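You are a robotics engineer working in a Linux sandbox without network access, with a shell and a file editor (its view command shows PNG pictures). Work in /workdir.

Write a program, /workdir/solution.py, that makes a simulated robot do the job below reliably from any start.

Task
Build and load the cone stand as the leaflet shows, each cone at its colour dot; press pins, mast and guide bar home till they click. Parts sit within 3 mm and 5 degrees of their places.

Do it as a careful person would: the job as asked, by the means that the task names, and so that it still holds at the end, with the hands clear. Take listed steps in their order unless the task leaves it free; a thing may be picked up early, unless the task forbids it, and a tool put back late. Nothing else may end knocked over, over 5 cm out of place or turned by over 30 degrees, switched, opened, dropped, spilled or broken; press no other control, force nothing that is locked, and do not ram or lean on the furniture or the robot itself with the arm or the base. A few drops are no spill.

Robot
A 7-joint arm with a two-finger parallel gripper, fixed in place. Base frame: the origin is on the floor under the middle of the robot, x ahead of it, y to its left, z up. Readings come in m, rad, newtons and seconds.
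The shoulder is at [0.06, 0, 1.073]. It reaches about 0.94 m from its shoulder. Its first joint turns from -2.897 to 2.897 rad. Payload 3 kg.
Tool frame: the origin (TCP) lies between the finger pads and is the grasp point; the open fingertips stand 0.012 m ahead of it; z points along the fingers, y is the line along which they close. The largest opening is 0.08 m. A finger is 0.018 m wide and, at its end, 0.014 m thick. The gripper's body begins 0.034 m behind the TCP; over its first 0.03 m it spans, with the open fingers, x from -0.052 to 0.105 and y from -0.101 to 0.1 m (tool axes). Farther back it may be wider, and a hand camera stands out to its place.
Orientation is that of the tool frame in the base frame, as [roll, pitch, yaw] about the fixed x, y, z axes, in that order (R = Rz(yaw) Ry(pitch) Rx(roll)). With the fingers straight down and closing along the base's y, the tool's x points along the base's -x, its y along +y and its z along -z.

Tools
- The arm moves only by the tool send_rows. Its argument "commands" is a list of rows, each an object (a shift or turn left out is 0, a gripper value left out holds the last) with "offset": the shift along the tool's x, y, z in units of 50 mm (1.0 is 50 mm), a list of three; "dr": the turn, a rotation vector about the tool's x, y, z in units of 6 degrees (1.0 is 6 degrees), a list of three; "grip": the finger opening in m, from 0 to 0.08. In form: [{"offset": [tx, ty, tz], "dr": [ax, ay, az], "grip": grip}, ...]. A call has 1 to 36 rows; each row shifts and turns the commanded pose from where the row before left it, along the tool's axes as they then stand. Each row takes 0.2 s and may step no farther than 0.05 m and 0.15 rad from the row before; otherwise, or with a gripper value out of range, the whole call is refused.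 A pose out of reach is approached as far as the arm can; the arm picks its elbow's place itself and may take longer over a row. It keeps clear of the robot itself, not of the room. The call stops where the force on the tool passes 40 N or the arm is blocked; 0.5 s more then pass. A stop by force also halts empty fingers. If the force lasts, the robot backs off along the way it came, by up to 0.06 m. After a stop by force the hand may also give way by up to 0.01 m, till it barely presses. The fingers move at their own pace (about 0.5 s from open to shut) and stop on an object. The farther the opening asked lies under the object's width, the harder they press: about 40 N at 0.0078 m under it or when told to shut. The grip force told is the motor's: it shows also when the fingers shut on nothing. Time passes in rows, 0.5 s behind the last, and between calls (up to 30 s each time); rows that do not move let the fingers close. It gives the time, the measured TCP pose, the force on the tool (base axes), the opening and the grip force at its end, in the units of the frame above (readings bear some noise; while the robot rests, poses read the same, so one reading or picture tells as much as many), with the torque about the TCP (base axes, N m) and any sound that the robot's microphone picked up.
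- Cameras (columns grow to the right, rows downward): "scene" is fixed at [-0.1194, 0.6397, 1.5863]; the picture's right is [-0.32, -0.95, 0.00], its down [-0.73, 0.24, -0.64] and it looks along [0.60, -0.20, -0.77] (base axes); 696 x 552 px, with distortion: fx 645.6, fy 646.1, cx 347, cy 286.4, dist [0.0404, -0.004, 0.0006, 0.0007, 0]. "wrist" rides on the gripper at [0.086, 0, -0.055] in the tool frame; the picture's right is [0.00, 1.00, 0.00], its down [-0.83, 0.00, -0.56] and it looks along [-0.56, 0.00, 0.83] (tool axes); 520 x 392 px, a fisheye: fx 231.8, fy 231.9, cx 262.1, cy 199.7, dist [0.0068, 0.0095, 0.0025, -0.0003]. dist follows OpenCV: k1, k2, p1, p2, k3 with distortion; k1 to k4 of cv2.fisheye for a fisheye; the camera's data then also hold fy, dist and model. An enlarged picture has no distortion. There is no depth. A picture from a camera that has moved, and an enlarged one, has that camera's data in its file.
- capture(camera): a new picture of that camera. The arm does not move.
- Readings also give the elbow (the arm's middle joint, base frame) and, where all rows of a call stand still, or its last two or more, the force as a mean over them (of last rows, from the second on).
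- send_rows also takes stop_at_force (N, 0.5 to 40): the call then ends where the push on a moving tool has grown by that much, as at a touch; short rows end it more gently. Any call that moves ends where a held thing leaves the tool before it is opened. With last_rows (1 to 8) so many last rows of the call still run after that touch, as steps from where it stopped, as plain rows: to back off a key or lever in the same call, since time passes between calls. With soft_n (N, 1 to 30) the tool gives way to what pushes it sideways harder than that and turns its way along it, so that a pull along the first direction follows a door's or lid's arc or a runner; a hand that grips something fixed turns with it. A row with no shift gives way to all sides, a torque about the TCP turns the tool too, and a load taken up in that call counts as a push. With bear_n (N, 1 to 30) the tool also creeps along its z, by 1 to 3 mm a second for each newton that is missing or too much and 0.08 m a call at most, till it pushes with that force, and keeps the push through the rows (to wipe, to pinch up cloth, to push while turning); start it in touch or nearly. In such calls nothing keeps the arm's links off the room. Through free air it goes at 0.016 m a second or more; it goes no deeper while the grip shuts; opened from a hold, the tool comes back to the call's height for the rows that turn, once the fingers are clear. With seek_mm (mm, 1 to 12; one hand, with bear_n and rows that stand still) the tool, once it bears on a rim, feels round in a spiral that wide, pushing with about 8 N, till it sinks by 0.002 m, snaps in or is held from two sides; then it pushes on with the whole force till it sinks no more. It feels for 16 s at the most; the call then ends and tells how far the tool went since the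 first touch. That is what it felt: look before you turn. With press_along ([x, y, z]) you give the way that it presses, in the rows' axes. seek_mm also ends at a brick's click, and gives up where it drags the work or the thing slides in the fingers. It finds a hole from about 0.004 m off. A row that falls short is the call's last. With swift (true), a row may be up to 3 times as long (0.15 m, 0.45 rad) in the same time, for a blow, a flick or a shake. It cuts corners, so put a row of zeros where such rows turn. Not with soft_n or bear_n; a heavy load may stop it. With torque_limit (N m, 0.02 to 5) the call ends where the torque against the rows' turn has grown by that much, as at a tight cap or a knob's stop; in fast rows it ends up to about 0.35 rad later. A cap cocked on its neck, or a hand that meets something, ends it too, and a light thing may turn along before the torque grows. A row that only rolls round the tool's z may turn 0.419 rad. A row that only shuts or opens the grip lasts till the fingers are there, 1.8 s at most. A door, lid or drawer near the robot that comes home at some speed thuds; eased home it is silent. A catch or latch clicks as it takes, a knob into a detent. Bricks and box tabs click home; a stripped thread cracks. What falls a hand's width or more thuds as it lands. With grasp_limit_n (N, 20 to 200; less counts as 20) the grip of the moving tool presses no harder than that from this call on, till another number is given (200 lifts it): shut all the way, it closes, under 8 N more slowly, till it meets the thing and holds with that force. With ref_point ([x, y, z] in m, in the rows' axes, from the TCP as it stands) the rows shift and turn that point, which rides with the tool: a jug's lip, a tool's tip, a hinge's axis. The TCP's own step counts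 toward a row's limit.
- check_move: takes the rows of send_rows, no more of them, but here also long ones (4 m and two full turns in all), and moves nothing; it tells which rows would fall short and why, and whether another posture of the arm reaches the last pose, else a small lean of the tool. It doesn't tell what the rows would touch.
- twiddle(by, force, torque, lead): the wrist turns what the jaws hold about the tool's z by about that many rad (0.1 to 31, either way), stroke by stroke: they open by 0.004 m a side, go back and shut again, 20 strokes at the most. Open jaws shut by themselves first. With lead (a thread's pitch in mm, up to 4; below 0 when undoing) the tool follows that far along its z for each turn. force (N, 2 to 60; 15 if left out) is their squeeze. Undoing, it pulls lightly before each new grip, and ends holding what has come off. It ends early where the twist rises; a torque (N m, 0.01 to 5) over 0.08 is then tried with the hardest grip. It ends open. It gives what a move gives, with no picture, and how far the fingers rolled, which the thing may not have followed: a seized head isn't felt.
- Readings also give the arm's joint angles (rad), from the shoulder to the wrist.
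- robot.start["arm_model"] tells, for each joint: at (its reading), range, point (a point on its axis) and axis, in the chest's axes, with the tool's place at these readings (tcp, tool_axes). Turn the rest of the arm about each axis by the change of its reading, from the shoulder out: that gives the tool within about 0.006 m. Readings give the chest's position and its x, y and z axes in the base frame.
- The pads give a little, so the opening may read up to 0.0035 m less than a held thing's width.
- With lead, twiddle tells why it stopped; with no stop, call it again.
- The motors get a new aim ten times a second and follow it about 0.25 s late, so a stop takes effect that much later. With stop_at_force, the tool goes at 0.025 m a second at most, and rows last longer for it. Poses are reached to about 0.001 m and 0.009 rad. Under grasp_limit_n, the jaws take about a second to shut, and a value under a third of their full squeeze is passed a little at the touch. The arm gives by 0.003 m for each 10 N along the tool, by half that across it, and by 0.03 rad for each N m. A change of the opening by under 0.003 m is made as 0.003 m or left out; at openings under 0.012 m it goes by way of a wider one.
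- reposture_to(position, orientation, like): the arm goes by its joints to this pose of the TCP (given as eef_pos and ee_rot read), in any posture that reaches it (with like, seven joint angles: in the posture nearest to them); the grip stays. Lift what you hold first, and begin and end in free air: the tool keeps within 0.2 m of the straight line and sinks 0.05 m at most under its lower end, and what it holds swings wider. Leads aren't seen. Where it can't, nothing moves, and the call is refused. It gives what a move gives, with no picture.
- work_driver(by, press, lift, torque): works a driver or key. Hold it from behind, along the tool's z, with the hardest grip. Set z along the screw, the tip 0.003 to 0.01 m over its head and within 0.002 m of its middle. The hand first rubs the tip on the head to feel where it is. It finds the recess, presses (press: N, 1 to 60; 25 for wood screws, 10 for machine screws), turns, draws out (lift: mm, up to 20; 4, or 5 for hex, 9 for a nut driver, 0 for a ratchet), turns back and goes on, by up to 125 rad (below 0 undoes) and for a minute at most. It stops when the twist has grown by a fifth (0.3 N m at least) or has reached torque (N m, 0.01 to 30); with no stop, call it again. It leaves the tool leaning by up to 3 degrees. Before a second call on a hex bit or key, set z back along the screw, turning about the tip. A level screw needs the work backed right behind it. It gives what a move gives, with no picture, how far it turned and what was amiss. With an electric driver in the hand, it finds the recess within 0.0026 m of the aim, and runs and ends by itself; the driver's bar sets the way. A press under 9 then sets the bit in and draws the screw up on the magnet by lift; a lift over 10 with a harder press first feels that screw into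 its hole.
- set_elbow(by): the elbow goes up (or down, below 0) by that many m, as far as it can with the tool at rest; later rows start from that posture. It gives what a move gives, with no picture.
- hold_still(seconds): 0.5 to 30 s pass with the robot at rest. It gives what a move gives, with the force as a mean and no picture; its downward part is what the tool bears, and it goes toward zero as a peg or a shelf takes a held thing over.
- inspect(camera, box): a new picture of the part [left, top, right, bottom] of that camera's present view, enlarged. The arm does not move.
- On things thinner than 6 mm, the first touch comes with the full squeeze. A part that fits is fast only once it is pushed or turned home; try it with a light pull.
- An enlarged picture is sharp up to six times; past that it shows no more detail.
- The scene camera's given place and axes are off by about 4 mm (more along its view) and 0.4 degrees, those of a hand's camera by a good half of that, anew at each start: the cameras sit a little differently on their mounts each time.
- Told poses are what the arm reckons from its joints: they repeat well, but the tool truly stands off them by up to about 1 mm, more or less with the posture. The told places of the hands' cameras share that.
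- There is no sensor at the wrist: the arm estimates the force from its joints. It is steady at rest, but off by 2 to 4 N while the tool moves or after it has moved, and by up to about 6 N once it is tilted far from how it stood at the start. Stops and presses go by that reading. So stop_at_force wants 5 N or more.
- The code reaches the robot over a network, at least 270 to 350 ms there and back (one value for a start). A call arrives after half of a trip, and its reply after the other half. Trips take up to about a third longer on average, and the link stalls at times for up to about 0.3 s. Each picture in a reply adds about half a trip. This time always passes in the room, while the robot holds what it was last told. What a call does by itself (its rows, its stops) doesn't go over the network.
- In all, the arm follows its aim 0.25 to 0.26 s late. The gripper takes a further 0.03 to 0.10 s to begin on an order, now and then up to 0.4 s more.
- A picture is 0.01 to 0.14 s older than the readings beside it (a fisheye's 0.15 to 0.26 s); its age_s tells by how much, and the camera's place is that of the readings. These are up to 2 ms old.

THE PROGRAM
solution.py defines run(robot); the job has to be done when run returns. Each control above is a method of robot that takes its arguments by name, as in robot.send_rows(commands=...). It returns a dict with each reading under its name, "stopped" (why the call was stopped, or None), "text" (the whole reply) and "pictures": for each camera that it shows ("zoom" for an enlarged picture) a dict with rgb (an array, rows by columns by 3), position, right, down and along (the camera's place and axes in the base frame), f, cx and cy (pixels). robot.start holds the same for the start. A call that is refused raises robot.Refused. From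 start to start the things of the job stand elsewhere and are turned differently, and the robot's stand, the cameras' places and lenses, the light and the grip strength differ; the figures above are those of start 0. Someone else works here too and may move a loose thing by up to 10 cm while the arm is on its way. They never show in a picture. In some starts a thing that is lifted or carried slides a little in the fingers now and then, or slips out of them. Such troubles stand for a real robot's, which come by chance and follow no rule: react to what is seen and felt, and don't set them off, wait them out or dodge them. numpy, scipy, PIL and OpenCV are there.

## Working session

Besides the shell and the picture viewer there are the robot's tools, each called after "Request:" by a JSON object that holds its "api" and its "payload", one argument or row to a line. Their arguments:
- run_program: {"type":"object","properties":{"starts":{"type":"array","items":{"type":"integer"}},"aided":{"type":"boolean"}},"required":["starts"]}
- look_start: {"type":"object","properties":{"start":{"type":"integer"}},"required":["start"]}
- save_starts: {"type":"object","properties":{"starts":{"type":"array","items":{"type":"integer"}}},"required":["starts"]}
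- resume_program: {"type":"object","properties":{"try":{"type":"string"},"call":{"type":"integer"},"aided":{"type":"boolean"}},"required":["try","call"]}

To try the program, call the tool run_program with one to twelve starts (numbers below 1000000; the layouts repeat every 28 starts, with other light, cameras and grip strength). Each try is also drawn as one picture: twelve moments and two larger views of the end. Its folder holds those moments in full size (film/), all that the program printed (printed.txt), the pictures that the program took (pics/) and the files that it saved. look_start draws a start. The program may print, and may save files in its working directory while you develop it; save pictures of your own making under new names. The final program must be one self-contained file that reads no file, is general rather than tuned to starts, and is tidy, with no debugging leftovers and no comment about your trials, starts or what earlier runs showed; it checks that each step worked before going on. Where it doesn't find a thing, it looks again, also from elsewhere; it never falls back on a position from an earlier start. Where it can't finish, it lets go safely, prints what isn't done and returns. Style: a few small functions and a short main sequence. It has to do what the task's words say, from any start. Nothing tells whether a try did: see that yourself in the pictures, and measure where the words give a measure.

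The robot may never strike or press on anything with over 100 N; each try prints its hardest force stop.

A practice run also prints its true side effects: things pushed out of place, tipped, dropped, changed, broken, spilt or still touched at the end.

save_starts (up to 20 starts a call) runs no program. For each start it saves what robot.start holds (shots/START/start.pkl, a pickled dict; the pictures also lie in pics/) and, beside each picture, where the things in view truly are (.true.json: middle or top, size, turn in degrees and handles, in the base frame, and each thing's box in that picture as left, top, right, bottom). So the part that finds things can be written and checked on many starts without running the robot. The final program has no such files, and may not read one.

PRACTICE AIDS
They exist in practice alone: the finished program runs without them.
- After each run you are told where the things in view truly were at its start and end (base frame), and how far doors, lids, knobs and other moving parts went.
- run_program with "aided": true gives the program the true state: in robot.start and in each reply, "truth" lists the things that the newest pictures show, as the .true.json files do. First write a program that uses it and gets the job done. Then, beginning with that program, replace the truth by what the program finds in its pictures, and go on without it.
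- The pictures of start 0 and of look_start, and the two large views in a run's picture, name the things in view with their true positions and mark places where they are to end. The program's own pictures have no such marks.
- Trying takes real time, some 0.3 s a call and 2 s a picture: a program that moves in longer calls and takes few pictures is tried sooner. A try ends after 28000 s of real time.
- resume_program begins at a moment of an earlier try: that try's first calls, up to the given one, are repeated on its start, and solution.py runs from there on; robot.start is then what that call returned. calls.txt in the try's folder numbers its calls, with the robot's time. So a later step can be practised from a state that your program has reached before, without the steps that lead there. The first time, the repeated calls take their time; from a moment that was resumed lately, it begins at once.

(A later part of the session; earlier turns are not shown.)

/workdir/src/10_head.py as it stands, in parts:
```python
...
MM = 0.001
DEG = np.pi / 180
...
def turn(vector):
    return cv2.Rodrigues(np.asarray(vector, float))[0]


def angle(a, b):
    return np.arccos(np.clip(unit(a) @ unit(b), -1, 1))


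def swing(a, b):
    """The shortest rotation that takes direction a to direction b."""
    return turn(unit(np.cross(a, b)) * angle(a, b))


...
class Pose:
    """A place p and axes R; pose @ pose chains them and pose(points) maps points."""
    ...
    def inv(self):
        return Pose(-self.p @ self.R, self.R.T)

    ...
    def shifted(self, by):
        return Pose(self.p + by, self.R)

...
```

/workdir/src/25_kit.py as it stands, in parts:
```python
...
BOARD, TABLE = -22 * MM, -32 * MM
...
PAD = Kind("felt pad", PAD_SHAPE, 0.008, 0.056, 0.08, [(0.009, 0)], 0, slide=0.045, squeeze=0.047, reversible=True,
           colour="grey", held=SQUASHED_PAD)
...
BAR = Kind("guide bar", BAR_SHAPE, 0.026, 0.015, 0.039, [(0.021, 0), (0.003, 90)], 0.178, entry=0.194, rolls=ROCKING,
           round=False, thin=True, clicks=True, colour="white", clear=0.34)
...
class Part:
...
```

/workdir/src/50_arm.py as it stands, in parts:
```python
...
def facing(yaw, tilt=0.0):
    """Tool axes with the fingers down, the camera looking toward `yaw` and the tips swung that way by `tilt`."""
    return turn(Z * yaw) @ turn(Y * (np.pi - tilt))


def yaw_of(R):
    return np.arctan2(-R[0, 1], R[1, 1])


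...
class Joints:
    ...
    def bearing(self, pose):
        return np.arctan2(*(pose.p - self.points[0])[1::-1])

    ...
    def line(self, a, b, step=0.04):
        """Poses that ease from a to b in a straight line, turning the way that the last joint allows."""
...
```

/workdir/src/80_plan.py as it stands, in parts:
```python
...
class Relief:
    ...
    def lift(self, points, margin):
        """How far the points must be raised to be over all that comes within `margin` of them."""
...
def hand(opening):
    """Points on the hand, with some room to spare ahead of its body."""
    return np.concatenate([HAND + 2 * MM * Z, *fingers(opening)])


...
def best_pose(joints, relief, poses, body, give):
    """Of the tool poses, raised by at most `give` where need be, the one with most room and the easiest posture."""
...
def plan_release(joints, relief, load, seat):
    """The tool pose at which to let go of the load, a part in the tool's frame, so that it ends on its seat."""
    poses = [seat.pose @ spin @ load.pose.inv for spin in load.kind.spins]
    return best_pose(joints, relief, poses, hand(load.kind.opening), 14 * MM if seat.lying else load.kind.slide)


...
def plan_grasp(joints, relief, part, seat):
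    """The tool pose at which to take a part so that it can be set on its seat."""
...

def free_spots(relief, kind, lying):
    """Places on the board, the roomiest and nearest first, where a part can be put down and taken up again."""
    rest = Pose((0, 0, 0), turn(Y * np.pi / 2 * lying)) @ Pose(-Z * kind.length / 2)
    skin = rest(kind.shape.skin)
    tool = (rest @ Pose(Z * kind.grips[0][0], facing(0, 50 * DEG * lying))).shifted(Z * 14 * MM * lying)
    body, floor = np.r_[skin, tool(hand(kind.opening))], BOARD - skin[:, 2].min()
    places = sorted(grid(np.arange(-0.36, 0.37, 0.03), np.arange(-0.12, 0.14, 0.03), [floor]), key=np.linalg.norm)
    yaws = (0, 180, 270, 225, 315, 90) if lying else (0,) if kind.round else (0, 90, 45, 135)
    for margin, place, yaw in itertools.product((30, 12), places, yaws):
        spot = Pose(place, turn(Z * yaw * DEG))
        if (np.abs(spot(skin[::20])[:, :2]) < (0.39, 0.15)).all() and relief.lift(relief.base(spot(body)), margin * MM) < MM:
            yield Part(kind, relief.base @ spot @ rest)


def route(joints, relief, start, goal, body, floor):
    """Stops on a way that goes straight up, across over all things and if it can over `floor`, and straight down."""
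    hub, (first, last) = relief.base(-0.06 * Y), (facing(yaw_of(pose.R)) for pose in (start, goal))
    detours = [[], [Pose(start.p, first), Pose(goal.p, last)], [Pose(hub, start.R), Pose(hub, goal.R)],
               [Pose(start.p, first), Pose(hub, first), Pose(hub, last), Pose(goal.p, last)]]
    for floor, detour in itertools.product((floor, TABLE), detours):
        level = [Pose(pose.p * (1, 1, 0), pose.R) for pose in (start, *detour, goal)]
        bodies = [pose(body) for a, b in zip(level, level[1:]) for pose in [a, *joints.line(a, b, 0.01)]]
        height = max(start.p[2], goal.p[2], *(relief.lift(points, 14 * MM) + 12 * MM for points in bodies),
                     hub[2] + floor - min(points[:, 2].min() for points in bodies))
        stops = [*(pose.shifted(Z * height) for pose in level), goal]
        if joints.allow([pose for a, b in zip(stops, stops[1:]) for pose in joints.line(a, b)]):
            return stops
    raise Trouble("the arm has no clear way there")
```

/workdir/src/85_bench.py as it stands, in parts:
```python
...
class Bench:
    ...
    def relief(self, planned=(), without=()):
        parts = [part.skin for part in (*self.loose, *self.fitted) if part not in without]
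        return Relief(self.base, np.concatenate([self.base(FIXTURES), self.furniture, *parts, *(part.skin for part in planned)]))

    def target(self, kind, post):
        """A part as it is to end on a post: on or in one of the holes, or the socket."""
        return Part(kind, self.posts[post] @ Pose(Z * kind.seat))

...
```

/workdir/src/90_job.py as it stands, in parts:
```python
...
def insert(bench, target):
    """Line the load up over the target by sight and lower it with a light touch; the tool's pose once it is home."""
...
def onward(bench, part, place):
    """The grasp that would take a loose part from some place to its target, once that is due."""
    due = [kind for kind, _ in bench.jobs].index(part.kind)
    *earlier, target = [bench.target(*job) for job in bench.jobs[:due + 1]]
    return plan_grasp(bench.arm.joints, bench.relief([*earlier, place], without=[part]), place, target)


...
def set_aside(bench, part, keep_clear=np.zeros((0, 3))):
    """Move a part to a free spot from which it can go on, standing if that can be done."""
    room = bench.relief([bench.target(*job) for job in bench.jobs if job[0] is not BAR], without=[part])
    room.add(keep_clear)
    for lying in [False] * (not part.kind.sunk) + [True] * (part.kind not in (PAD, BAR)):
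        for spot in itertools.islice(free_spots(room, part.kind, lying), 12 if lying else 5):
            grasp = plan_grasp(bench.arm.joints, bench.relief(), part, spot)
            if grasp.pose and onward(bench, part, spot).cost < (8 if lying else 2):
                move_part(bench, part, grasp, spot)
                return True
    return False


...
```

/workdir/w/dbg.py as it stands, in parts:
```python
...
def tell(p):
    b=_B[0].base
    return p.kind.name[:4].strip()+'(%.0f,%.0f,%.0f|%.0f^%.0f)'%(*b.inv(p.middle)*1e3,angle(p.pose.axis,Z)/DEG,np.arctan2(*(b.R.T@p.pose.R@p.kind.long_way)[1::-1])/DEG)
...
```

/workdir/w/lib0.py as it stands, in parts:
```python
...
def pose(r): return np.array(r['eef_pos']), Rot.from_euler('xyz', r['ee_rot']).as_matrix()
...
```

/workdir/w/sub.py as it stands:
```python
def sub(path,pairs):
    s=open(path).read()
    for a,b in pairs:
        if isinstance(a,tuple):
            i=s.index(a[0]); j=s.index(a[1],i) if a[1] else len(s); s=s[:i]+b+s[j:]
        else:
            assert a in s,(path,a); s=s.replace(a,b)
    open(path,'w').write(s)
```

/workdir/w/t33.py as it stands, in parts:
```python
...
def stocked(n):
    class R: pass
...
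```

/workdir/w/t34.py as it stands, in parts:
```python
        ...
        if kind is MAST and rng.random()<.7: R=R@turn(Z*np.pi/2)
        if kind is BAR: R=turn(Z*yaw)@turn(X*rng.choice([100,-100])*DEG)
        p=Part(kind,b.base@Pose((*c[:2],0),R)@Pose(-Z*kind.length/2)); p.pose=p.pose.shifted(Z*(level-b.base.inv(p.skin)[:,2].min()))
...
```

```bash
cd /workdir; python3 - <<'E'
import sys; sys.path.insert(0,'w')
from sub import sub
sub('src/80_plan.py',[(("    for floor, detour in itertools.product((floor, TABLE), detours):","        if joints.allow"),
'''    for floor, detour in itertools.product((floor, TABLE), detours):
        marks = [start, *detour, goal]
        level = [Pose(pose.p * (1, 1, 0), pose.R) for pose in marks]
        bodies = [pose(body) for a, b in zip(level, level[1:]) for pose in [a, *joints.line(a, b, 0.01)]]
        height = max(*(relief.lift(points, 14 * MM) + 12 * MM for points in bodies),
                     hub[2] + floor - min(points[:, 2].min() for points in bodies))
        stops = [*(pose.shifted(Z * max(height - pose.p[2], 0)) for pose in marks), goal]
''')])
E
cat > w/t37.py <<'E'
# why a drop is not solved
src=open('w/t34.py').read()
head,rest=src.split("name,seed,count=",1)
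exec(head)
_make=make_way
def make_way(b,parts):
    try: return _make(b,parts)
    except Trouble:
        J=b.arm.joints; d=lambda c:'-' if c.pose is None else f'c{c.cost:.1f} yaw{yaw_of((b.base.inv@c.pose).R)/DEG:.0f} tilt{angle(c.pose.axis,-Z)/DEG:.0f} up{c.rise*1e3:.0f}'
        for p in parts:
            print('  stuck',tell(p),'flat' if abs(p.pose.R[2,1])>.7 else 'edge','lift',d(plan_grasp(J,b.relief(),p,p)))
            room=b.relief([b.target(*job) for job in b.jobs if job[0] is not BAR],without=[p])
            for lying in (False,True):
              for s in itertools.islice(free_spots(room,p.kind,lying),6 if lying else 2): print('      ',tell(s),d(plan_grasp(J,b.relief(),p,s)),'|',d(onward(b,p,s)))
        raise
exec("name,seed,count="+rest)
E
export OMP_NUM_THREADS=1; python3 w/t37.py mast 1 16 0 2 3 > w/o1.txt & python3 w/t37.py mast 1 16 6 7 9 15 | cut -c1-200; wait; cut -c1-200 w/o1.txt
```

```text
  stuck mast(202,76,-18|90^170) flat lift c4.7 yaw-10 tilt0 up10
       mast(-60,90,83|0^0) c8.6 yaw170 tilt30 up13 | c0.7 yaw180 tilt0 up0
       mast(-60,90,83|0^0) c5.8 yaw170 tilt30 up13 | c0.6 yaw135 tilt0 up0
       mast(-210,-0,-16|90^90) - | c5.9 yaw90 tilt30 up11
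       mast(-240,-0,-16|90^-90) - | c5.8 yaw90 tilt30 up11
       mast(-240,-0,-16|90^90) - | c5.8 yaw90 tilt30 up11
       mast(-240,-30,-16|90^-90) - | c5.9 yaw90 tilt30 up11
       mast(-240,-30,-16|90^90) - | c5.9 yaw90 tilt30 up11
       mast(-240,30,-16|90^-90) - | c5.6 yaw90 tilt30 up11
6 33 fitted 0 mast(45,105,-18|90^170) FAIL mast it is not in sight and within  16s push mast(45,105,-18|90^170) by [157. -29.   0.] yaw-100 tilt0
  stuck mast(213,103,-18|90^-177) flat lift c4.6 yaw3 tilt0 up10
       mast(-60,90,83|0^180) - | c0.6 yaw180 tilt0 up0
       mast(-60,90,83|0^180) - | c0.5 yaw135 tilt0 up0
       mast(-210,0,-16|90^90) - | c6.3 yaw90 tilt30 up11
       mast(-210,30,-16|90^90) - | c6.0 yaw90 tilt30 up11
       mast(-240,0,-16|90^-90) - | c6.1 yaw90 tilt30 up11
       mast(-240,0,-16|90^90) - | c6.1 yaw90 tilt30 up11
       mast(-240,-30,-16|90^-90) - | c6.3 yaw90 tilt30 up11
       mast(-240,-30,-16|90^90) - | c6.3 yaw90 tilt30 up11
7 28 fitted 0 mast(93,103,-18|90^-177) FAIL mast it is not in sight and within  12s push mast(93,103,-18|90^-177) by [120.  -0.  -0.] yaw-90 tilt0
  stuck mast(128,184,-28|90^180) flat lift -
       mast(-60,90,83|0^180) - | c0.6 yaw180 tilt0 up0
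       mast(-60,90,83|0^180) - | c0.5 yaw135 tilt0 up0
       mast(-210,-0,-16|90^90) - | c6.7 yaw90 tilt30 up11
       mast(-210,30,-16|90^90) - | c6.4 yaw90 tilt30 up11
       mast(-240,-0,-16|90^-90) - | c6.5 yaw90 tilt30 up11
       mast(-240,0,-16|90^90) - | c6.5 yaw90 tilt30 up11
       mast(-240,-30,-16|90^-90) - | c6.8 yaw90 tilt30 up11
       mast(-240,-30,-16|90^90) - | c6.8 yaw90 tilt30 up11
9 37 fitted 0 mast(128,184,-28|90^180) FAIL mast it is not in sight and within  16s 
  stuck mast(90,144,-18|90^-56) flat lift c4.5 yaw124 tilt0 up10
       mast(-60,90,83|0^0) - | c0.6 yaw180 tilt0 up0
       mast(-60,90,83|0^0) - | c0.5 yaw135 tilt0 up0
       mast(-210,0,-16|90^90) - | c6.2 yaw90 tilt30 up11
       mast(-210,30,-16|90^90) - | c6.0 yaw90 tilt30 up11
       mast(-240,0,-16|90^-90) - | c5.9 yaw90 tilt30 up11
       mast(-240,0,-16|90^90) - | c5.9 yaw90 tilt30 up11
       mast(-240,-30,-16|90^-90) - | c5.5 yaw-90 tilt60 up10
       mast(-240,-30,-16|90^90) - | c5.5 yaw-90 tilt60 up10
15 36 fitted 0 mast(90,144,-18|90^-56) FAIL mast it is not in sight and within  8s 
mast 0 of 4
  stuck mast(-67,99,-18|90^-179) flat lift c5.5 yaw-179 tilt20 up13
       mast(-60,90,83|0^0) - | c0.6 yaw180 tilt0 up0
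       mast(-60,90,83|0^0) - | c0.5 yaw135 tilt0 up0
       mast(-210,0,-16|90^90) - | c6.3 yaw90 tilt30 up11
       mast(-240,0,-16|90^-90) - | c6.0 yaw90 tilt30 up11
       mast(-240,0,-16|90^90) - | c6.0 yaw90 tilt30 up11
       mast(-240,-30,-16|90^-90) - | c6.3 yaw90 tilt30 up11
       mast(-240,-30,-16|90^90) - | c6.3 yaw90 tilt30 up11
       mast(-240,30,-16|90^-90) - | c5.8 yaw90 tilt30 up11
0 29 fitted 0 mast(33,101,-18|90^-179) FAIL mast it is not in sight and within  9s push mast(33,101,-18|90^-179) by [-100.   -2.    0.] yaw-89 tilt0
  stuck mast(203,103,-18|90^179) flat lift c4.7 yaw-1 tilt0 up10
       mast(-60,90,83|0^0) - | c0.6 yaw180 tilt0 up0
       mast(-60,90,83|0^0) c5.8 yaw179 tilt30 up13 | c0.5 yaw135 tilt0 up0
       mast(-210,0,-16|90^90) - | c6.2 yaw90 tilt30 up11
       mast(-210,30,-16|90^90) - | c6.0 yaw90 tilt30 up11
       mast(-240,0,-16|90^-90) - | c5.9 yaw90 tilt30 up11
       mast(-240,0,-16|90^90) - | c5.9 yaw90 tilt30 up11
       mast(-240,-30,-16|90^-90) - | c5.5 yaw-90 tilt60 up10
       mast(-240,-30,-16|90^90) - | c5.5 yaw-90 tilt60 up10
2 36 fitted 0 mast(83,103,-18|90^179) FAIL mast it is not in sight and within  13s push mast(83,103,-18|90^179) by [120.  -0.   0.] yaw-90 tilt0
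  stuck mast(-148,112,-18|90^-7) flat lift c6.1 yaw173 tilt30 up13
       mast(-60,90,83|0^0) - | c0.6 yaw180 tilt0 up0
       mast(-60,90,83|0^0) c7.9 yaw173 tilt40 up13 | c0.5 yaw135 tilt0 up0
       mast(-210,-0,-16|90^90) - | c6.8 yaw90 tilt30 up11
       mast(-240,0,-16|90^-90) - | c6.4 yaw90 tilt30 up11
       mast(-240,0,-16|90^90) - | c6.4 yaw90 tilt30 up11
       mast(-240,-30,-16|90^-90) - | c5.1 yaw-90 tilt50 up11
       mast(-240,-30,-16|90^90) - | c5.1 yaw-90 tilt50 up11
       mast(-240,30,-16|90^-90) - | c6.1 yaw90 tilt30 up11
3 30 fitted 0 mast(12,112,-18|90^-7) FAIL mast it is not in sight and within  14s push mast(12,112,-18|90^-7) by [-160.    0.    0.] yaw-90 tilt0
mast 0 of 3
```

```bash
cd /workdir; cat > w/t38.py <<'E'
exec(open('w/t33.py').read())
for n in (28,29,30,33,36,40,41):
    b=stocked(n); J=b.arm.joints
    for k,post in b.jobs[:-1]: b.fitted.append(b.target(k,post))
    b.loose=[]; tgt=b.target(BAR,4); d=lambda c:'-' if c.pose is None else f'c{c.cost:.1f} y{yaw_of((b.base.inv@c.pose).R)/DEG:.0f} t{angle(c.pose.axis,-Z)/DEG:.0f} up{c.rise*1e3:.0f}'
    print(n,'r',np.hypot(*(tgt.pose.p[:2]-[.06,0])).round(2),'radial',round((J.bearing(tgt.pose)-yaw_of(b.base.R@facing(0)))/DEG))
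    for t in (-60,-50,-40,-30,30,40,50,60):
        tool=Pose(Z*.003,turn(Z*90*DEG)@facing(0,t*DEG)); print('   ',t,d(plan_release(J,b.relief(),Part(BAR,tool.inv),tgt)),end=' |')
    print()
    for yaw in (0,90,180,270):
        p=Part(BAR,b.base@Pose((.25 if yaw%180 else .2,-.03 if yaw%180 else -.12,0),turn(Z*yaw*DEG)@turn(X*97*DEG))); p.pose=p.pose.shifted(Z*(BOARD-b.base.inv(p.skin)[:,2].min())); b.loose=[p]
        print('   yaw',yaw,[ (t,d(best_pose(J,b.relief(),[p.pose@s@Pose(Z*.003,turn(Z*90*DEG)@facing(0,t*DEG)) for s in BAR.spins],hand(.039),.0135))) for t in (-60,-50,-40,40,50,60)])
E
python3 w/t38.py | cut -c1-260
```

```text
28 r 0.7 radial 94
    -60 - |    -50 c2.0 y-90 t50 up0 |    -40 c1.0 y-90 t40 up0 |    -30 c0.5 y-90 t30 up0 |    30 c0.0 y90 t30 up0 |    40 c0.6 y90 t40 up0 |    50 c1.6 y90 t50 up0 |    60 - |
   yaw 0 [(-60, '-'), (-50, '-'), (-40, '-'), (40, '-'), (50, '-'), (60, '-')]
   yaw 90 [(-60, '-'), (-50, '-'), (-40, '-'), (40, 'c1.3 y-0 t57 up12'), (50, 'c1.4 y-0 t47 up8'), (60, 'c1.0 y-0 t37 up8')]
   yaw 180 [(-60, '-'), (-50, '-'), (-40, '-'), (40, '-'), (50, '-'), (60, '-')]
   yaw 270 [(-60, '-'), (-50, '-'), (-40, '-'), (40, '-'), (50, '-'), (60, '-')]
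29 r 0.7 radial 94
    -60 - |    -50 c2.0 y-90 t50 up0 |    -40 c1.0 y-90 t40 up0 |    -30 c0.5 y-90 t30 up0 |    30 c0.0 y90 t30 up0 |    40 c0.6 y90 t40 up0 |    50 c1.6 y90 t50 up0 |    60 - |
   yaw 0 [(-60, '-'), (-50, '-'), (-40, '-'), (40, '-'), (50, '-'), (60, '-')]
   yaw 90 [(-60, '-'), (-50, '-'), (-40, '-'), (40, 'c1.3 y-0 t57 up12'), (50, 'c1.4 y-0 t47 up8'), (60, 'c1.0 y-0 t37 up8')]
   yaw 180 [(-60, '-'), (-50, '-'), (-40, '-'), (40, '-'), (50, '-'), (60, '-')]
   yaw 270 [(-60, '-'), (-50, '-'), (-40, '-'), (40, '-'), (50, '-'), (60, '-')]
30 r 0.61 radial 99
    -60 - |    -50 c3.0 y-90 t50 up0 |    -40 c0.4 y90 t40 up0 |    -30 c0.0 y90 t30 up0 |    30 c0.3 y90 t30 up0 |    40 c0.8 y-90 t40 up0 |    50 c2.6 y90 t50 up0 |    60 - |
   yaw 0 [(-60, '-'), (-50, '-'), (-40, '-'), (40, '-'), (50, '-'), (60, '-')]
   yaw 90 [(-60, '-'), (-50, '-'), (-40, '-'), (40, 'c1.2 y-0 t57 up12'), (50, 'c1.4 y-0 t47 up8'), (60, 'c1.0 y-0 t37 up8')]
   yaw 180 [(-60, '-'), (-50, '-'), (-40, '-'), (40, '-'), (50, '-'), (60, '-')]
   yaw 270 [(-60, '-'), (-50, '-'), (-40, '-'), (40, '-'), (50, '-'), (60, '-')]
33 r 0.71 radial 98
    -60 - |    -50 c2.0 y-90 t50 up0 |    -40 c0.9 y-90 t40 up0 |    -30 c0.4 y-90 t30 up0 |    30 c0.0 y90 t30 up0 |    40 c0.6 y90 t40 up0 |    50 c1.7 y90 t50 up0 |    60 - |
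   yaw 0 [(-60, '-'), (-50, '-'), (-40, '-'), (40, '-'), (50, '-'), (60, '-')]
   yaw 90 [(-60, '-'), (-50, '-'), (-40, '-'), (40, 'c1.3 y-0 t57 up12'), (50, 'c1.4 y-0 t47 up8'), (60, 'c1.0 y-0 t37 up8')]
   yaw 180 [(-60, '-'), (-50, '-'), (-40, '-'), (40, '-'), (50, '-'), (60, '-')]
   yaw 270 [(-60, '-'), (-50, '-'), (-40, '-'), (40, '-'), (50, '-'), (60, '-')]
36 r 0.62 radial 104
    -60 - |    -50 c3.5 y-90 t50 up0 |    -40 c0.6 y90 t40 up0 |    -30 c0.0 y90 t30 up0 |    30 c0.2 y90 t30 up0 |    40 c1.0 y-90 t40 up0 |    50 c3.4 y90 t50 up0 |    60 - |
   yaw 0 [(-60, '-'), (-50, '-'), (-40, '-'), (40, '-'), (50, '-'), (60, '-')]
   yaw 90 [(-60, '-'), (-50, '-'), (-40, '-'), (40, 'c1.2 y0 t57 up12'), (50, 'c1.4 y-0 t47 up8'), (60, 'c1.0 y0 t37 up8')]
   yaw 180 [(-60, '-'), (-50, '-'), (-40, '-'), (40, '-'), (50, '-'), (60, '-')]
   yaw 270 [(-60, '-'), (-50, '-'), (-40, '-'), (40, '-'), (50, '-'), (60, '-')]
40 r 0.7 radial 94
    -60 - |    -50 c2.0 y-90 t50 up0 |    -40 c1.0 y-90 t40 up0 |    -30 c0.5 y-90 t30 up0 |    30 c0.0 y90 t30 up0 |    40 c0.6 y90 t40 up0 |    50 c1.6 y90 t50 up0 |    60 - |
   yaw 0 [(-60, '-'), (-50, '-'), (-40, '-'), (40, '-'), (50, '-'), (60, '-')]
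   yaw 90 [(-60, '-'), (-50, '-'), (-40, '-'), (40, 'c1.3 y-0 t57 up12'), (50, 'c1.4 y-0 t47 up8'), (60, 'c1.0 y-0 t37 up8')]
   yaw 180 [(-60, '-'), (-50, '-'), (-40, '-'), (40, '-'), (50, '-'), (60, '-')]
   yaw 270 [(-60, '-'), (-50, '-'), (-40, '-'), (40, '-'), (50, '-'), (60, '-')]
41 r 0.6 radial 90
    -60 - |    -50 - |    -40 c0.2 y90 t40 up0 |    -30 c0.0 y90 t30 up0 |    30 c0.3 y90 t30 up0 |    40 c0.7 y-90 t40 up0 |    50 - |    60 - |
   yaw 0 [(-60, '-'), (-50, '-'), (-40, '-'), (40, '-'), (50, '-'), (60, '-')]
   yaw 90 [(-60, '-'), (-50, '-'), (-40, '-'), (40, 'c1.2 y-0 t57 up12'), (50, 'c1.4 y-0 t47 up8'), (60, 'c1.0 y-0 t37 up8')]
   yaw 180 [(-60, '-'), (-50, '-'), (-40, '-'), (40, '-'), (50, '-'), (60, '-')]
   yaw 270 [(-60, '-'), (-50, '-'), (-40, '-'), (40, '-'), (50, '-'), (60, '-')]
```

```bash
cd /workdir; python3 - <<'E'
import sys; sys.path.insert(0,'w')
from sub import sub
sub('src/80_plan.py',[(("def free_spots","    places = sorted"),
'''def free_spots(relief, part, lying):
    """Places on the board, the roomiest and nearest first, where a part can be put down and taken up again."""
    kind, lean, axis = part.kind, turn(Y * np.pi / 2 * lying), part.pose.axis
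    R = turn(-Z * np.arctan2(axis[1], axis[0])) @ part.pose.R if lying and part.lying and not kind.round else lean
    rest = Pose((0, 0, 0), swing(R @ kind.long_way, R @ kind.long_way * (1, 1, not lying)) @ R) @ Pose(-Z * kind.length / 2)
    skin = rest(kind.shape.skin)
    tool = Pose(rest(Z * kind.grips[0][0]) + Z * 14 * MM * lying, lean @ facing(0, 50 * DEG * lying))
    body, floor = np.r_[skin, tool(hand(kind.opening))], BOARD - skin[:, 2].min()
''')])
sub('src/90_job.py',[("""    for lying in [False] * (not part.kind.sunk) + [True] * (part.kind not in (PAD, BAR)):
        for spot in itertools.islice(free_spots(room, part.kind, lying), 12 if lying else 5):
""","""    for lying in [False] * (not part.kind.sunk) + [True] * (part.lying or part.kind not in (PAD, BAR)):
        for spot in itertools.islice(free_spots(room, part, lying), 12 if lying else 5):
""")])
sub('w/t37.py',[("free_spots(room,p.kind,lying)","free_spots(room,p,lying)")])
sub('w/t34.py',[("rng.choice([100,-100])","rng.choice([97,-97])")])
E
export OMP_NUM_THREADS=1; timeout 570 python3 w/t37.py mast 1 20  > w/o1.txt & timeout 570 python3 w/t37.py bar 1 20 | cut -c1-200; wait; cut -c1-200 w/o1.txt
```

```text
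0 29 fitted 0 guid(249,-105,-14|97^-179) ok 1s guidTraceback (most recent call last):
  File "/workdir/w/t37.py", line 16, in <module>
    exec("name,seed,count="+rest)
    ~~~~^^^^^^^^^^^^^^^^^^^^^^^^^
  File "<string>", line 33, in <module>
  File "<string>", line 36, in finish
  File "/workdir/src/90_job.py", line 307, in advance
    install(bench, jobs)
    ~~~~~~~^^^^^^^^^^^^^
  File "/workdir/src/90_job.py", line 295, in install
    make_way(bench, parts)
    ~~~~~~~~^^^^^^^^^^^^^^
  File "/workdir/w/t37.py", line 7, in make_way
    try: return _make(b,parts)
                ~~~~~^^^^^^^^^
  File "/workdir/src/90_job.py", line 263, in make_way
    if not (any(set_aside(bench, part) for part in parts if part not in stuck) or any(dig_out(bench, part) for part in stuck)):
            ~~~^^^^^^^^^^^^^^^^^^^^^^^^^^^^^^^^^^^^^^^^^^^^^^^^^^^^^^^^^^^^^^^
  File "/workdir/src/90_job.py", line 263, in <genexpr>
    if not (any(set_aside(bench, part) for part in parts if part not in stuck) or any(dig_out(bench, part) for part in stuck)):
                ~~~~~~~~~^^^^^^^^^^^^^
  File "/workdir/src/90_job.py", line 207, in set_aside
    for lying in [False] * (not part.kind.sunk) + [True] * (part.lying or part.kind not in (PAD, BAR)):
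                                                  ~~~~~~~^~~~~~~~~~~~~~~~~~~~~~~~~~~~~~~~~~~~~~~~~~~~~
TypeError: can't multiply sequence by non-int of type 'numpy.bool'
Traceback (most recent call last):
  File "/workdir/w/t37.py", line 16, in <module>
    exec("name,seed,count="+rest)
    ~~~~^^^^^^^^^^^^^^^^^^^^^^^^^
  File "<string>", line 33, in <module>
  File "<string>", line 36, in finish
  File "/workdir/src/90_job.py", line 307, in advance
    install(bench, jobs)
    ~~~~~~~^^^^^^^^^^^^^
  File "/workdir/src/90_job.py", line 295, in install
    make_way(bench, parts)
    ~~~~~~~~^^^^^^^^^^^^^^
  File "/workdir/w/t37.py", line 7, in make_way
    try: return _make(b,parts)
                ~~~~~^^^^^^^^^
  File "/workdir/src/90_job.py", line 263, in make_way
    if not (any(set_aside(bench, part) for part in parts if part not in stuck) or any(dig_out(bench, part) for part in stuck)):
            ~~~^^^^^^^^^^^^^^^^^^^^^^^^^^^^^^^^^^^^^^^^^^^^^^^^^^^^^^^^^^^^^^^
  File "/workdir/src/90_job.py", line 263, in <genexpr>
    if not (any(set_aside(bench, part) for part in parts if part not in stuck) or any(dig_out(bench, part) for part in stuck)):
                ~~~~~~~~~^^^^^^^^^^^^^
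  File "/workdir/src/90_job.py", line 207, in set_aside
    for lying in [False] * (not part.kind.sunk) + [True] * (part.lying or part.kind not in (PAD, BAR)):
                                                  ~~~~~~~^~~~~~~~~~~~~~~~~~~~~~~~~~~~~~~~~~~~~~~~~~~~~
TypeError: can't multiply sequence by non-int of type 'numpy.bool'
```

```bash
cd /workdir; python3 - <<'E'
import sys; sys.path.insert(0,'w')
from sub import sub
sub('src/90_job.py',[("""    for lying in [False] * (not part.kind.sunk) + [True] * (part.lying or part.kind not in (PAD, BAR)):
""","""    can_lie = part.lying if part.kind is BAR else part.kind is not PAD
    for lying in itertools.compress((False, True), (not part.kind.sunk, can_lie)):
""")])
E
export OMP_NUM_THREADS=1; timeout 570 python3 w/t37.py mast 1 20  > w/o1.txt & timeout 570 python3 w/t37.py bar 1 20 | cut -c1-200; wait; cut -c1-200 w/o1.txt
```

```text
0 29 fitted 0 guid(249,-105,-14|97^-179) ok 1s guid
  stuck guid(210,-113,-14|97^76) flat lift c4.8 yaw166 tilt17 up7
       guid(-210,90,-9|0^0) - | c0.2 yaw180 tilt0 up0
       guid(-210,-120,-9|0^0) - | c0.2 yaw180 tilt0 up0
       guid(-210,0,-14|97^90) c6.9 yaw-15 tilt12 up11 | c8.2 yaw-180 tilt57 up12
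       guid(210,-90,-14|97^-180) c4.9 yaw-14 tilt3 up5 | -
       guid(-240,0,-14|97^90) c4.4 yaw-14 tilt3 up5 | c8.2 yaw-180 tilt57 up12
       guid(210,-120,-14|97^-180) c5.6 yaw-14 tilt3 up5 | -
       guid(240,-90,-14|97^-180) c4.6 yaw-14 tilt3 up5 | -
       guid(240,-120,-14|97^-180) c5.4 yaw-14 tilt23 up13 | -
1 41 fitted 0 guid(210,-113,-14|97^76) FAIL guide bar it is not in sight and wi 10s 
  stuck guid(68,-70,-14|97^-180) flat lift -
       guid(-210,90,-9|0^-0) - | c0.1 yaw180 tilt0 up0
       guid(-210,-120,-9|0^-0) - | c0.1 yaw180 tilt0 up0
       guid(-210,0,-14|97^-90) - | c9.2 yaw180 tilt57 up12
       guid(210,-90,-14|97^-0) - | -
       guid(-240,0,-14|97^-90) - | -
       guid(210,-120,-14|97^-0) - | -
       guid(240,-90,-14|97^-0) - | -
       guid(240,-120,-14|97^-0) - | c10.4 yaw96 tilt38 up14
2 36 fitted 0 guid(68,-70,-14|97^-180) FAIL guide bar it is not in sight and wi 32s 
  stuck guid(187,-99,-14|97^-178) flat lift c5.5 yaw92 tilt7 up6
       guid(-210,90,-9|0^-0) - | c0.2 yaw180 tilt0 up0
       guid(-210,-120,-9|0^-0) - | c0.1 yaw180 tilt0 up0
       guid(-210,-0,-14|97^90) - | c8.8 yaw180 tilt57 up12
       guid(210,-90,-14|97^180) c6.1 yaw93 tilt12 up11 | -
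       guid(-240,0,-14|97^90) - | c8.9 yaw180 tilt57 up12
       guid(210,-120,-14|97^180) c6.4 yaw93 tilt12 up11 | c10.1 yaw96 tilt38 up14
       guid(240,-90,-14|97^180) c4.6 yaw92 tilt7 up6 | -
       guid(240,-120,-14|97^180) c5.5 yaw92 tilt7 up6 | c10.2 yaw96 tilt38 up14
3 30 fitted 0 guid(187,-99,-14|97^-178) FAIL guide bar it is not in sight and wi 11s 
  stuck guid(176,-101,-14|97^-179) flat lift c4.6 yaw91 tilt17 up7
       guid(-210,90,-9|0^-0) - | c0.2 yaw180 tilt0 up0
       guid(-210,-120,-9|0^-0) - | c0.2 yaw180 tilt0 up0
       guid(-210,-0,-14|97^-90) - | c8.2 yaw180 tilt57 up12
       guid(210,-90,-14|97^-0) c6.7 yaw-90 tilt10 up11 | -
       guid(-240,0,-14|97^-90) c5.6 yaw-89 tilt3 up5 | c8.3 yaw180 tilt57 up12
       guid(210,-120,-14|97^-0) c6.6 yaw91 tilt13 up10 | -
       guid(240,-90,-14|97^-0) c5.5 yaw-89 tilt7 up6 | -
       guid(240,-120,-14|97^-0) c5.9 yaw-89 tilt3 up5 | -
4 37 fitted 0 guid(176,-101,-14|97^-179) FAIL guide bar it is not in sight and wi 10s 
  stuck guid(169,-132,-14|97^-156) flat lift c5.0 yaw114 tilt7 up6
       guid(-210,90,-9|0^-0) - | c0.2 yaw180 tilt0 up0
       guid(-210,-120,-9|0^-0) - | c0.2 yaw180 tilt0 up0
       guid(-210,0,-14|97^-90) - | c8.2 yaw180 tilt57 up12
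       guid(210,-90,-14|97^-0) c5.9 yaw114 tilt7 up6 | -
       guid(-240,0,-14|97^-90) c4.6 yaw114 tilt27 up8 | c8.3 yaw180 tilt57 up12
       guid(210,-120,-14|97^-0) c7.8 yaw113 tilt12 up11 | -
       guid(240,-90,-14|97^-0) c7.2 yaw113 tilt12 up11 | -
       guid(240,-120,-14|97^-0) c6.7 yaw-65 tilt12 up11 | -
5 31 fitted 0 guid(169,-132,-14|97^-156) FAIL guide bar it is not in sight and wi 9s 
  stuck guid(199,-129,-14|97^-180) flat lift c4.1 yaw90 tilt7 up6
       guid(-210,90,-9|0^0) - | c1.3 yaw-0 tilt10 up0
       guid(-210,-120,-9|0^0) - | c0.2 yaw180 tilt0 up0
       guid(-210,-0,-14|97^-90) - | c11.6 yaw-173 tilt48 up12
       guid(210,-90,-14|97^-0) c4.1 yaw-90 tilt7 up6 | -
       guid(-240,-0,-14|97^-90) c4.3 yaw90 tilt27 up8 | c12.0 yaw-173 tilt48 up12
       guid(210,-120,-14|97^-0) c6.4 yaw90 tilt13 up10 | -
       guid(240,-90,-14|97^-0) c4.1 yaw-90 tilt7 up6 | -
       guid(240,-120,-14|97^-0) c6.5 yaw90 tilt13 up10 | -
6 33 fitted 0 guid(199,-129,-14|97^-180) FAIL guide bar it is not in sight and wi 11s 
  stuck guid(186,-19,-14|97^82) flat lift c5.4 yaw172 tilt3 up8
       guid(-210,90,-9|0^-0) - | c0.4 yaw180 tilt0 up0
       guid(-210,-120,-9|0^-0) - | c0.2 yaw180 tilt0 up0
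       guid(-210,0,-14|97^90) - | c8.6 yaw180 tilt57 up12
       guid(210,-90,-14|97^180) c6.5 yaw172 tilt3 up8 | -
       guid(-240,0,-14|97^90) - | c9.0 yaw180 tilt47 up8
       guid(210,-120,-14|97^180) c5.9 yaw172 tilt3 up8 | -
       guid(240,-90,-14|97^180) c5.2 yaw172 tilt3 up8 | c15.2 yaw-83 tilt48 up12
       guid(240,-120,-14|97^180) c5.2 yaw172 tilt3 up8 | -
7 28 fitted 0 guid(186,-19,-14|97^82) FAIL guide bar it is not in sight and wi 7s 
8 31 fitted 0 guid(227,-62,-14|97^-123) ok 1s guid
  stuck guid(165,-75,-14|97^8) flat lift c5.0 yaw98 tilt7 up6
       guid(-210,90,-9|0^-0) - | c0.2 yaw180 tilt0 up0
       guid(-210,-120,-9|0^-0) - | c0.2 yaw180 tilt0 up0
       guid(-210,-0,-14|97^-90) - | c8.2 yaw-180 tilt57 up12
       guid(210,-90,-14|97^-0) c6.3 yaw99 tilt12 up11 | -
       guid(-240,0,-14|97^-90) - | c8.3 yaw-180 tilt57 up12
       guid(210,-120,-14|97^-0) c3.9 yaw98 tilt7 up6 | -
       guid(240,-90,-14|97^-0) c4.6 yaw98 tilt7 up6 | -
       guid(240,-120,-14|97^-0) c5.0 yaw98 tilt7 up6 | -
9 37 fitted 0 guid(165,-75,-14|97^8) FAIL guide bar it is not in sight and wi 9s 
  stuck guid(165,-116,-14|97^-166) flat lift c5.2 yaw104 tilt7 up6
       guid(-210,90,-9|0^-0) - | c0.2 yaw180 tilt0 up0
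       guid(-210,-120,-9|0^-0) - | c0.2 yaw180 tilt0 up0
       guid(-210,-0,-14|97^90) - | c8.2 yaw180 tilt57 up12
       guid(210,-90,-14|97^180) c3.9 yaw104 tilt7 up6 | -
       guid(-240,0,-14|97^90) c6.1 yaw105 tilt10 up11 | c8.3 yaw180 tilt57 up12
       guid(210,-120,-14|97^180) c6.4 yaw105 tilt12 up11 | -
       guid(240,-90,-14|97^180) c5.1 yaw104 tilt7 up6 | -
       guid(240,-120,-14|97^180) c4.8 yaw104 tilt7 up6 | -
10 37 fitted 0 guid(165,-116,-14|97^-166) FAIL guide bar it is not in sight and wi 9s 
  stuck guid(221,-89,-14|97^1) flat lift c4.9 yaw91 tilt7 up6
       guid(-210,90,-9|0^-0) - | c0.2 yaw180 tilt0 up0
       guid(-210,-120,-9|0^-0) - | c0.1 yaw180 tilt0 up0
       guid(-210,-0,-14|97^90) - | c8.8 yaw180 tilt57 up12
       guid(210,-90,-14|97^180) c7.0 yaw90 tilt12 up11 | -
       guid(-240,0,-14|97^90) - | c8.9 yaw180 tilt57 up12
       guid(210,-120,-14|97^180) c6.8 yaw90 tilt12 up11 | c10.1 yaw96 tilt38 up14
       guid(240,-90,-14|97^180) c6.4 yaw-87 tilt12 up11 | -
       guid(240,-120,-14|97^180) c6.0 yaw-87 tilt12 up11 | c10.2 yaw96 tilt38 up14
11 30 fitted 0 guid(221,-89,-14|97^1) FAIL guide bar it is not in sight and wi 9s 
  stuck guid(162,-136,-14|97^-22) flat lift c4.6 yaw68 tilt17 up7
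       guid(-210,90,-9|0^-0) - | c0.2 yaw180 tilt0 up0
       guid(-210,-120,-9|0^-0) - | c0.2 yaw180 tilt0 up0
       guid(-210,-0,-14|97^90) - | c8.2 yaw180 tilt57 up12
       guid(210,-90,-14|97^180) c4.2 yaw-112 tilt7 up6 | -
       guid(-240,0,-14|97^90) c6.2 yaw64 tilt29 up13 | c8.3 yaw180 tilt57 up12
       guid(210,-120,-14|97^180) c4.7 yaw-112 tilt7 up6 | -
       guid(240,-90,-14|97^180) c4.2 yaw-112 tilt7 up6 | -
       guid(240,-120,-14|97^180) c5.1 yaw-112 tilt7 up6 | -
12 37 fitted 0 guid(162,-136,-14|97^-22) FAIL guide bar it is not in sight and wi 9s 
13 29 fitted 0 guid(191,-28,-14|97^-101) ok 1s guid
0 29 fitted 0 mast(33,101,-18|90^-179) ok 6s push [-100.   -2.    0.] yaw-89 tilt0 ; mast ; mast
1 41 fitted 0 mast(166,100,-18|90^1) ok 1s mast
2 36 fitted 0 mast(83,103,-18|90^179) ok 7s push [120.  -0.   0.] yaw-90 tilt0 ; mast ; mast
3 30 fitted 0 mast(12,112,-18|90^-7) ok 7s push [-160.    0.    0.] yaw-90 tilt0 ; mast ; mast
4 37 fitted 0 mast(41,80,-18|90^179) ok 5s push [-120.   -0.    0.] yaw-90 tilt0 ; mast
5 31 fitted 0 mast(-43,115,-16|90^28) ok 2s mast ; mast
6 33 fitted 0 mast(45,105,-18|90^170) ok 11s push [157. -29.   0.] yaw-100 tilt0 ; mast ; mast
7 28 fitted 0 mast(93,103,-18|90^-177) ok 8s push [120.  -0.  -0.] yaw-90 tilt0 ; mast ; mast
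8 31 fitted 0 mast(125,107,-16|90^-1) ok 2s push [60.  0.  0.] yaw-90 tilt0 ; mast
  stuck mast(128,184,-28|90^180) flat lift -
       mast(-60,90,83|0^180) - | c0.6 yaw180 tilt0 up0
       mast(-60,90,83|0^180) - | c0.5 yaw135 tilt0 up0
       mast(-210,-0,-18|90^90) - | -
       mast(-210,30,-18|90^90) - | c10.1 yaw-90 tilt40 up13
       mast(-240,0,-18|90^-90) - | c10.0 yaw-90 tilt40 up13
       mast(-240,0,-18|90^90) - | c10.0 yaw-90 tilt40 up13
       mast(-240,-30,-18|90^-90) - | c10.3 yaw-90 tilt40 up13
       mast(-240,-30,-18|90^90) - | c10.3 yaw-90 tilt40 up13
9 37 fitted 0 mast(128,184,-28|90^180) FAIL mast it is not in sight and within  16s 
10 37 fitted 0 mast(118,95,-18|90^175) ok 1s mast
11 30 fitted 0 mast(159,94,-18|90^2) ok 1s mast
12 37 fitted 0 mast(55,106,-18|90^-179) ok 4s push [-120.   -0.    0.] yaw-90 tilt0 ; mast
13 29 fitted 0 mast(65,93,-16|90^-0) ok 1s push [40.  0.  0.] yaw-90 tilt0 ; mast
14 36 fitted 0 mast(103,77,-18|90^-18) ok 1s mast
15 36 fitted 0 mast(90,144,-18|90^-56) ok 3s mast ; mast
16 36 fitted 0 mast(13,99,-18|90^-5) ok 3s push [100.  -0.   0.] yaw-90 tilt0 ; mast
17 41 fitted 0 mast(112,83,-16|90^-11) ok 1s mast
18 41 fitted 0 mast(48,97,-18|90^2) ok 2s push [60.  0.  0.] yaw-90 tilt0 ; mast
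19 31 fitted 0 mast(75,93,-18|90^-21) ok 1s push [40. -0.  0.] yaw-90 tilt0 ; mast
mast 19 of 20Traceback (most recent call last):
  File "/workdir/w/t37.py", line 16, in <module>
    exec("name,seed,count="+rest)
    ~~~~^^^^^^^^^^^^^^^^^^^^^^^^^
  File "<string>", line 33, in <module>
  File "<string>", line 36, in finish
  File "/workdir/src/90_job.py", line 308, in advance
    install(bench, jobs)
    ~~~~~~~^^^^^^^^^^^^^
  File "/workdir/src/90_job.py", line 294, in install
    fit_part(bench, part, grasp, target)
    ~~~~~~~~^^^^^^^^^^^^^^^^^^^^^^^^^^^^
  File "<string>", line 10, in fake
  File "/workdir/src/80_plan.py", line 123, in route
    hub, (first, last) = relief.base(-0.06 * Y), (facing(yaw_of(pose.R)) for pose in (start, goal))
         ^^^^^^^^^^^^^
  File "/workdir/src/80_plan.py", line 123, in <genexpr>
    hub, (first, last) = relief.base(-0.06 * Y), (facing(yaw_of(pose.R)) for pose in (start, goal))
                                                                ^^^^^^
AttributeError: 'NoneType' object has no attribute 'R'
```

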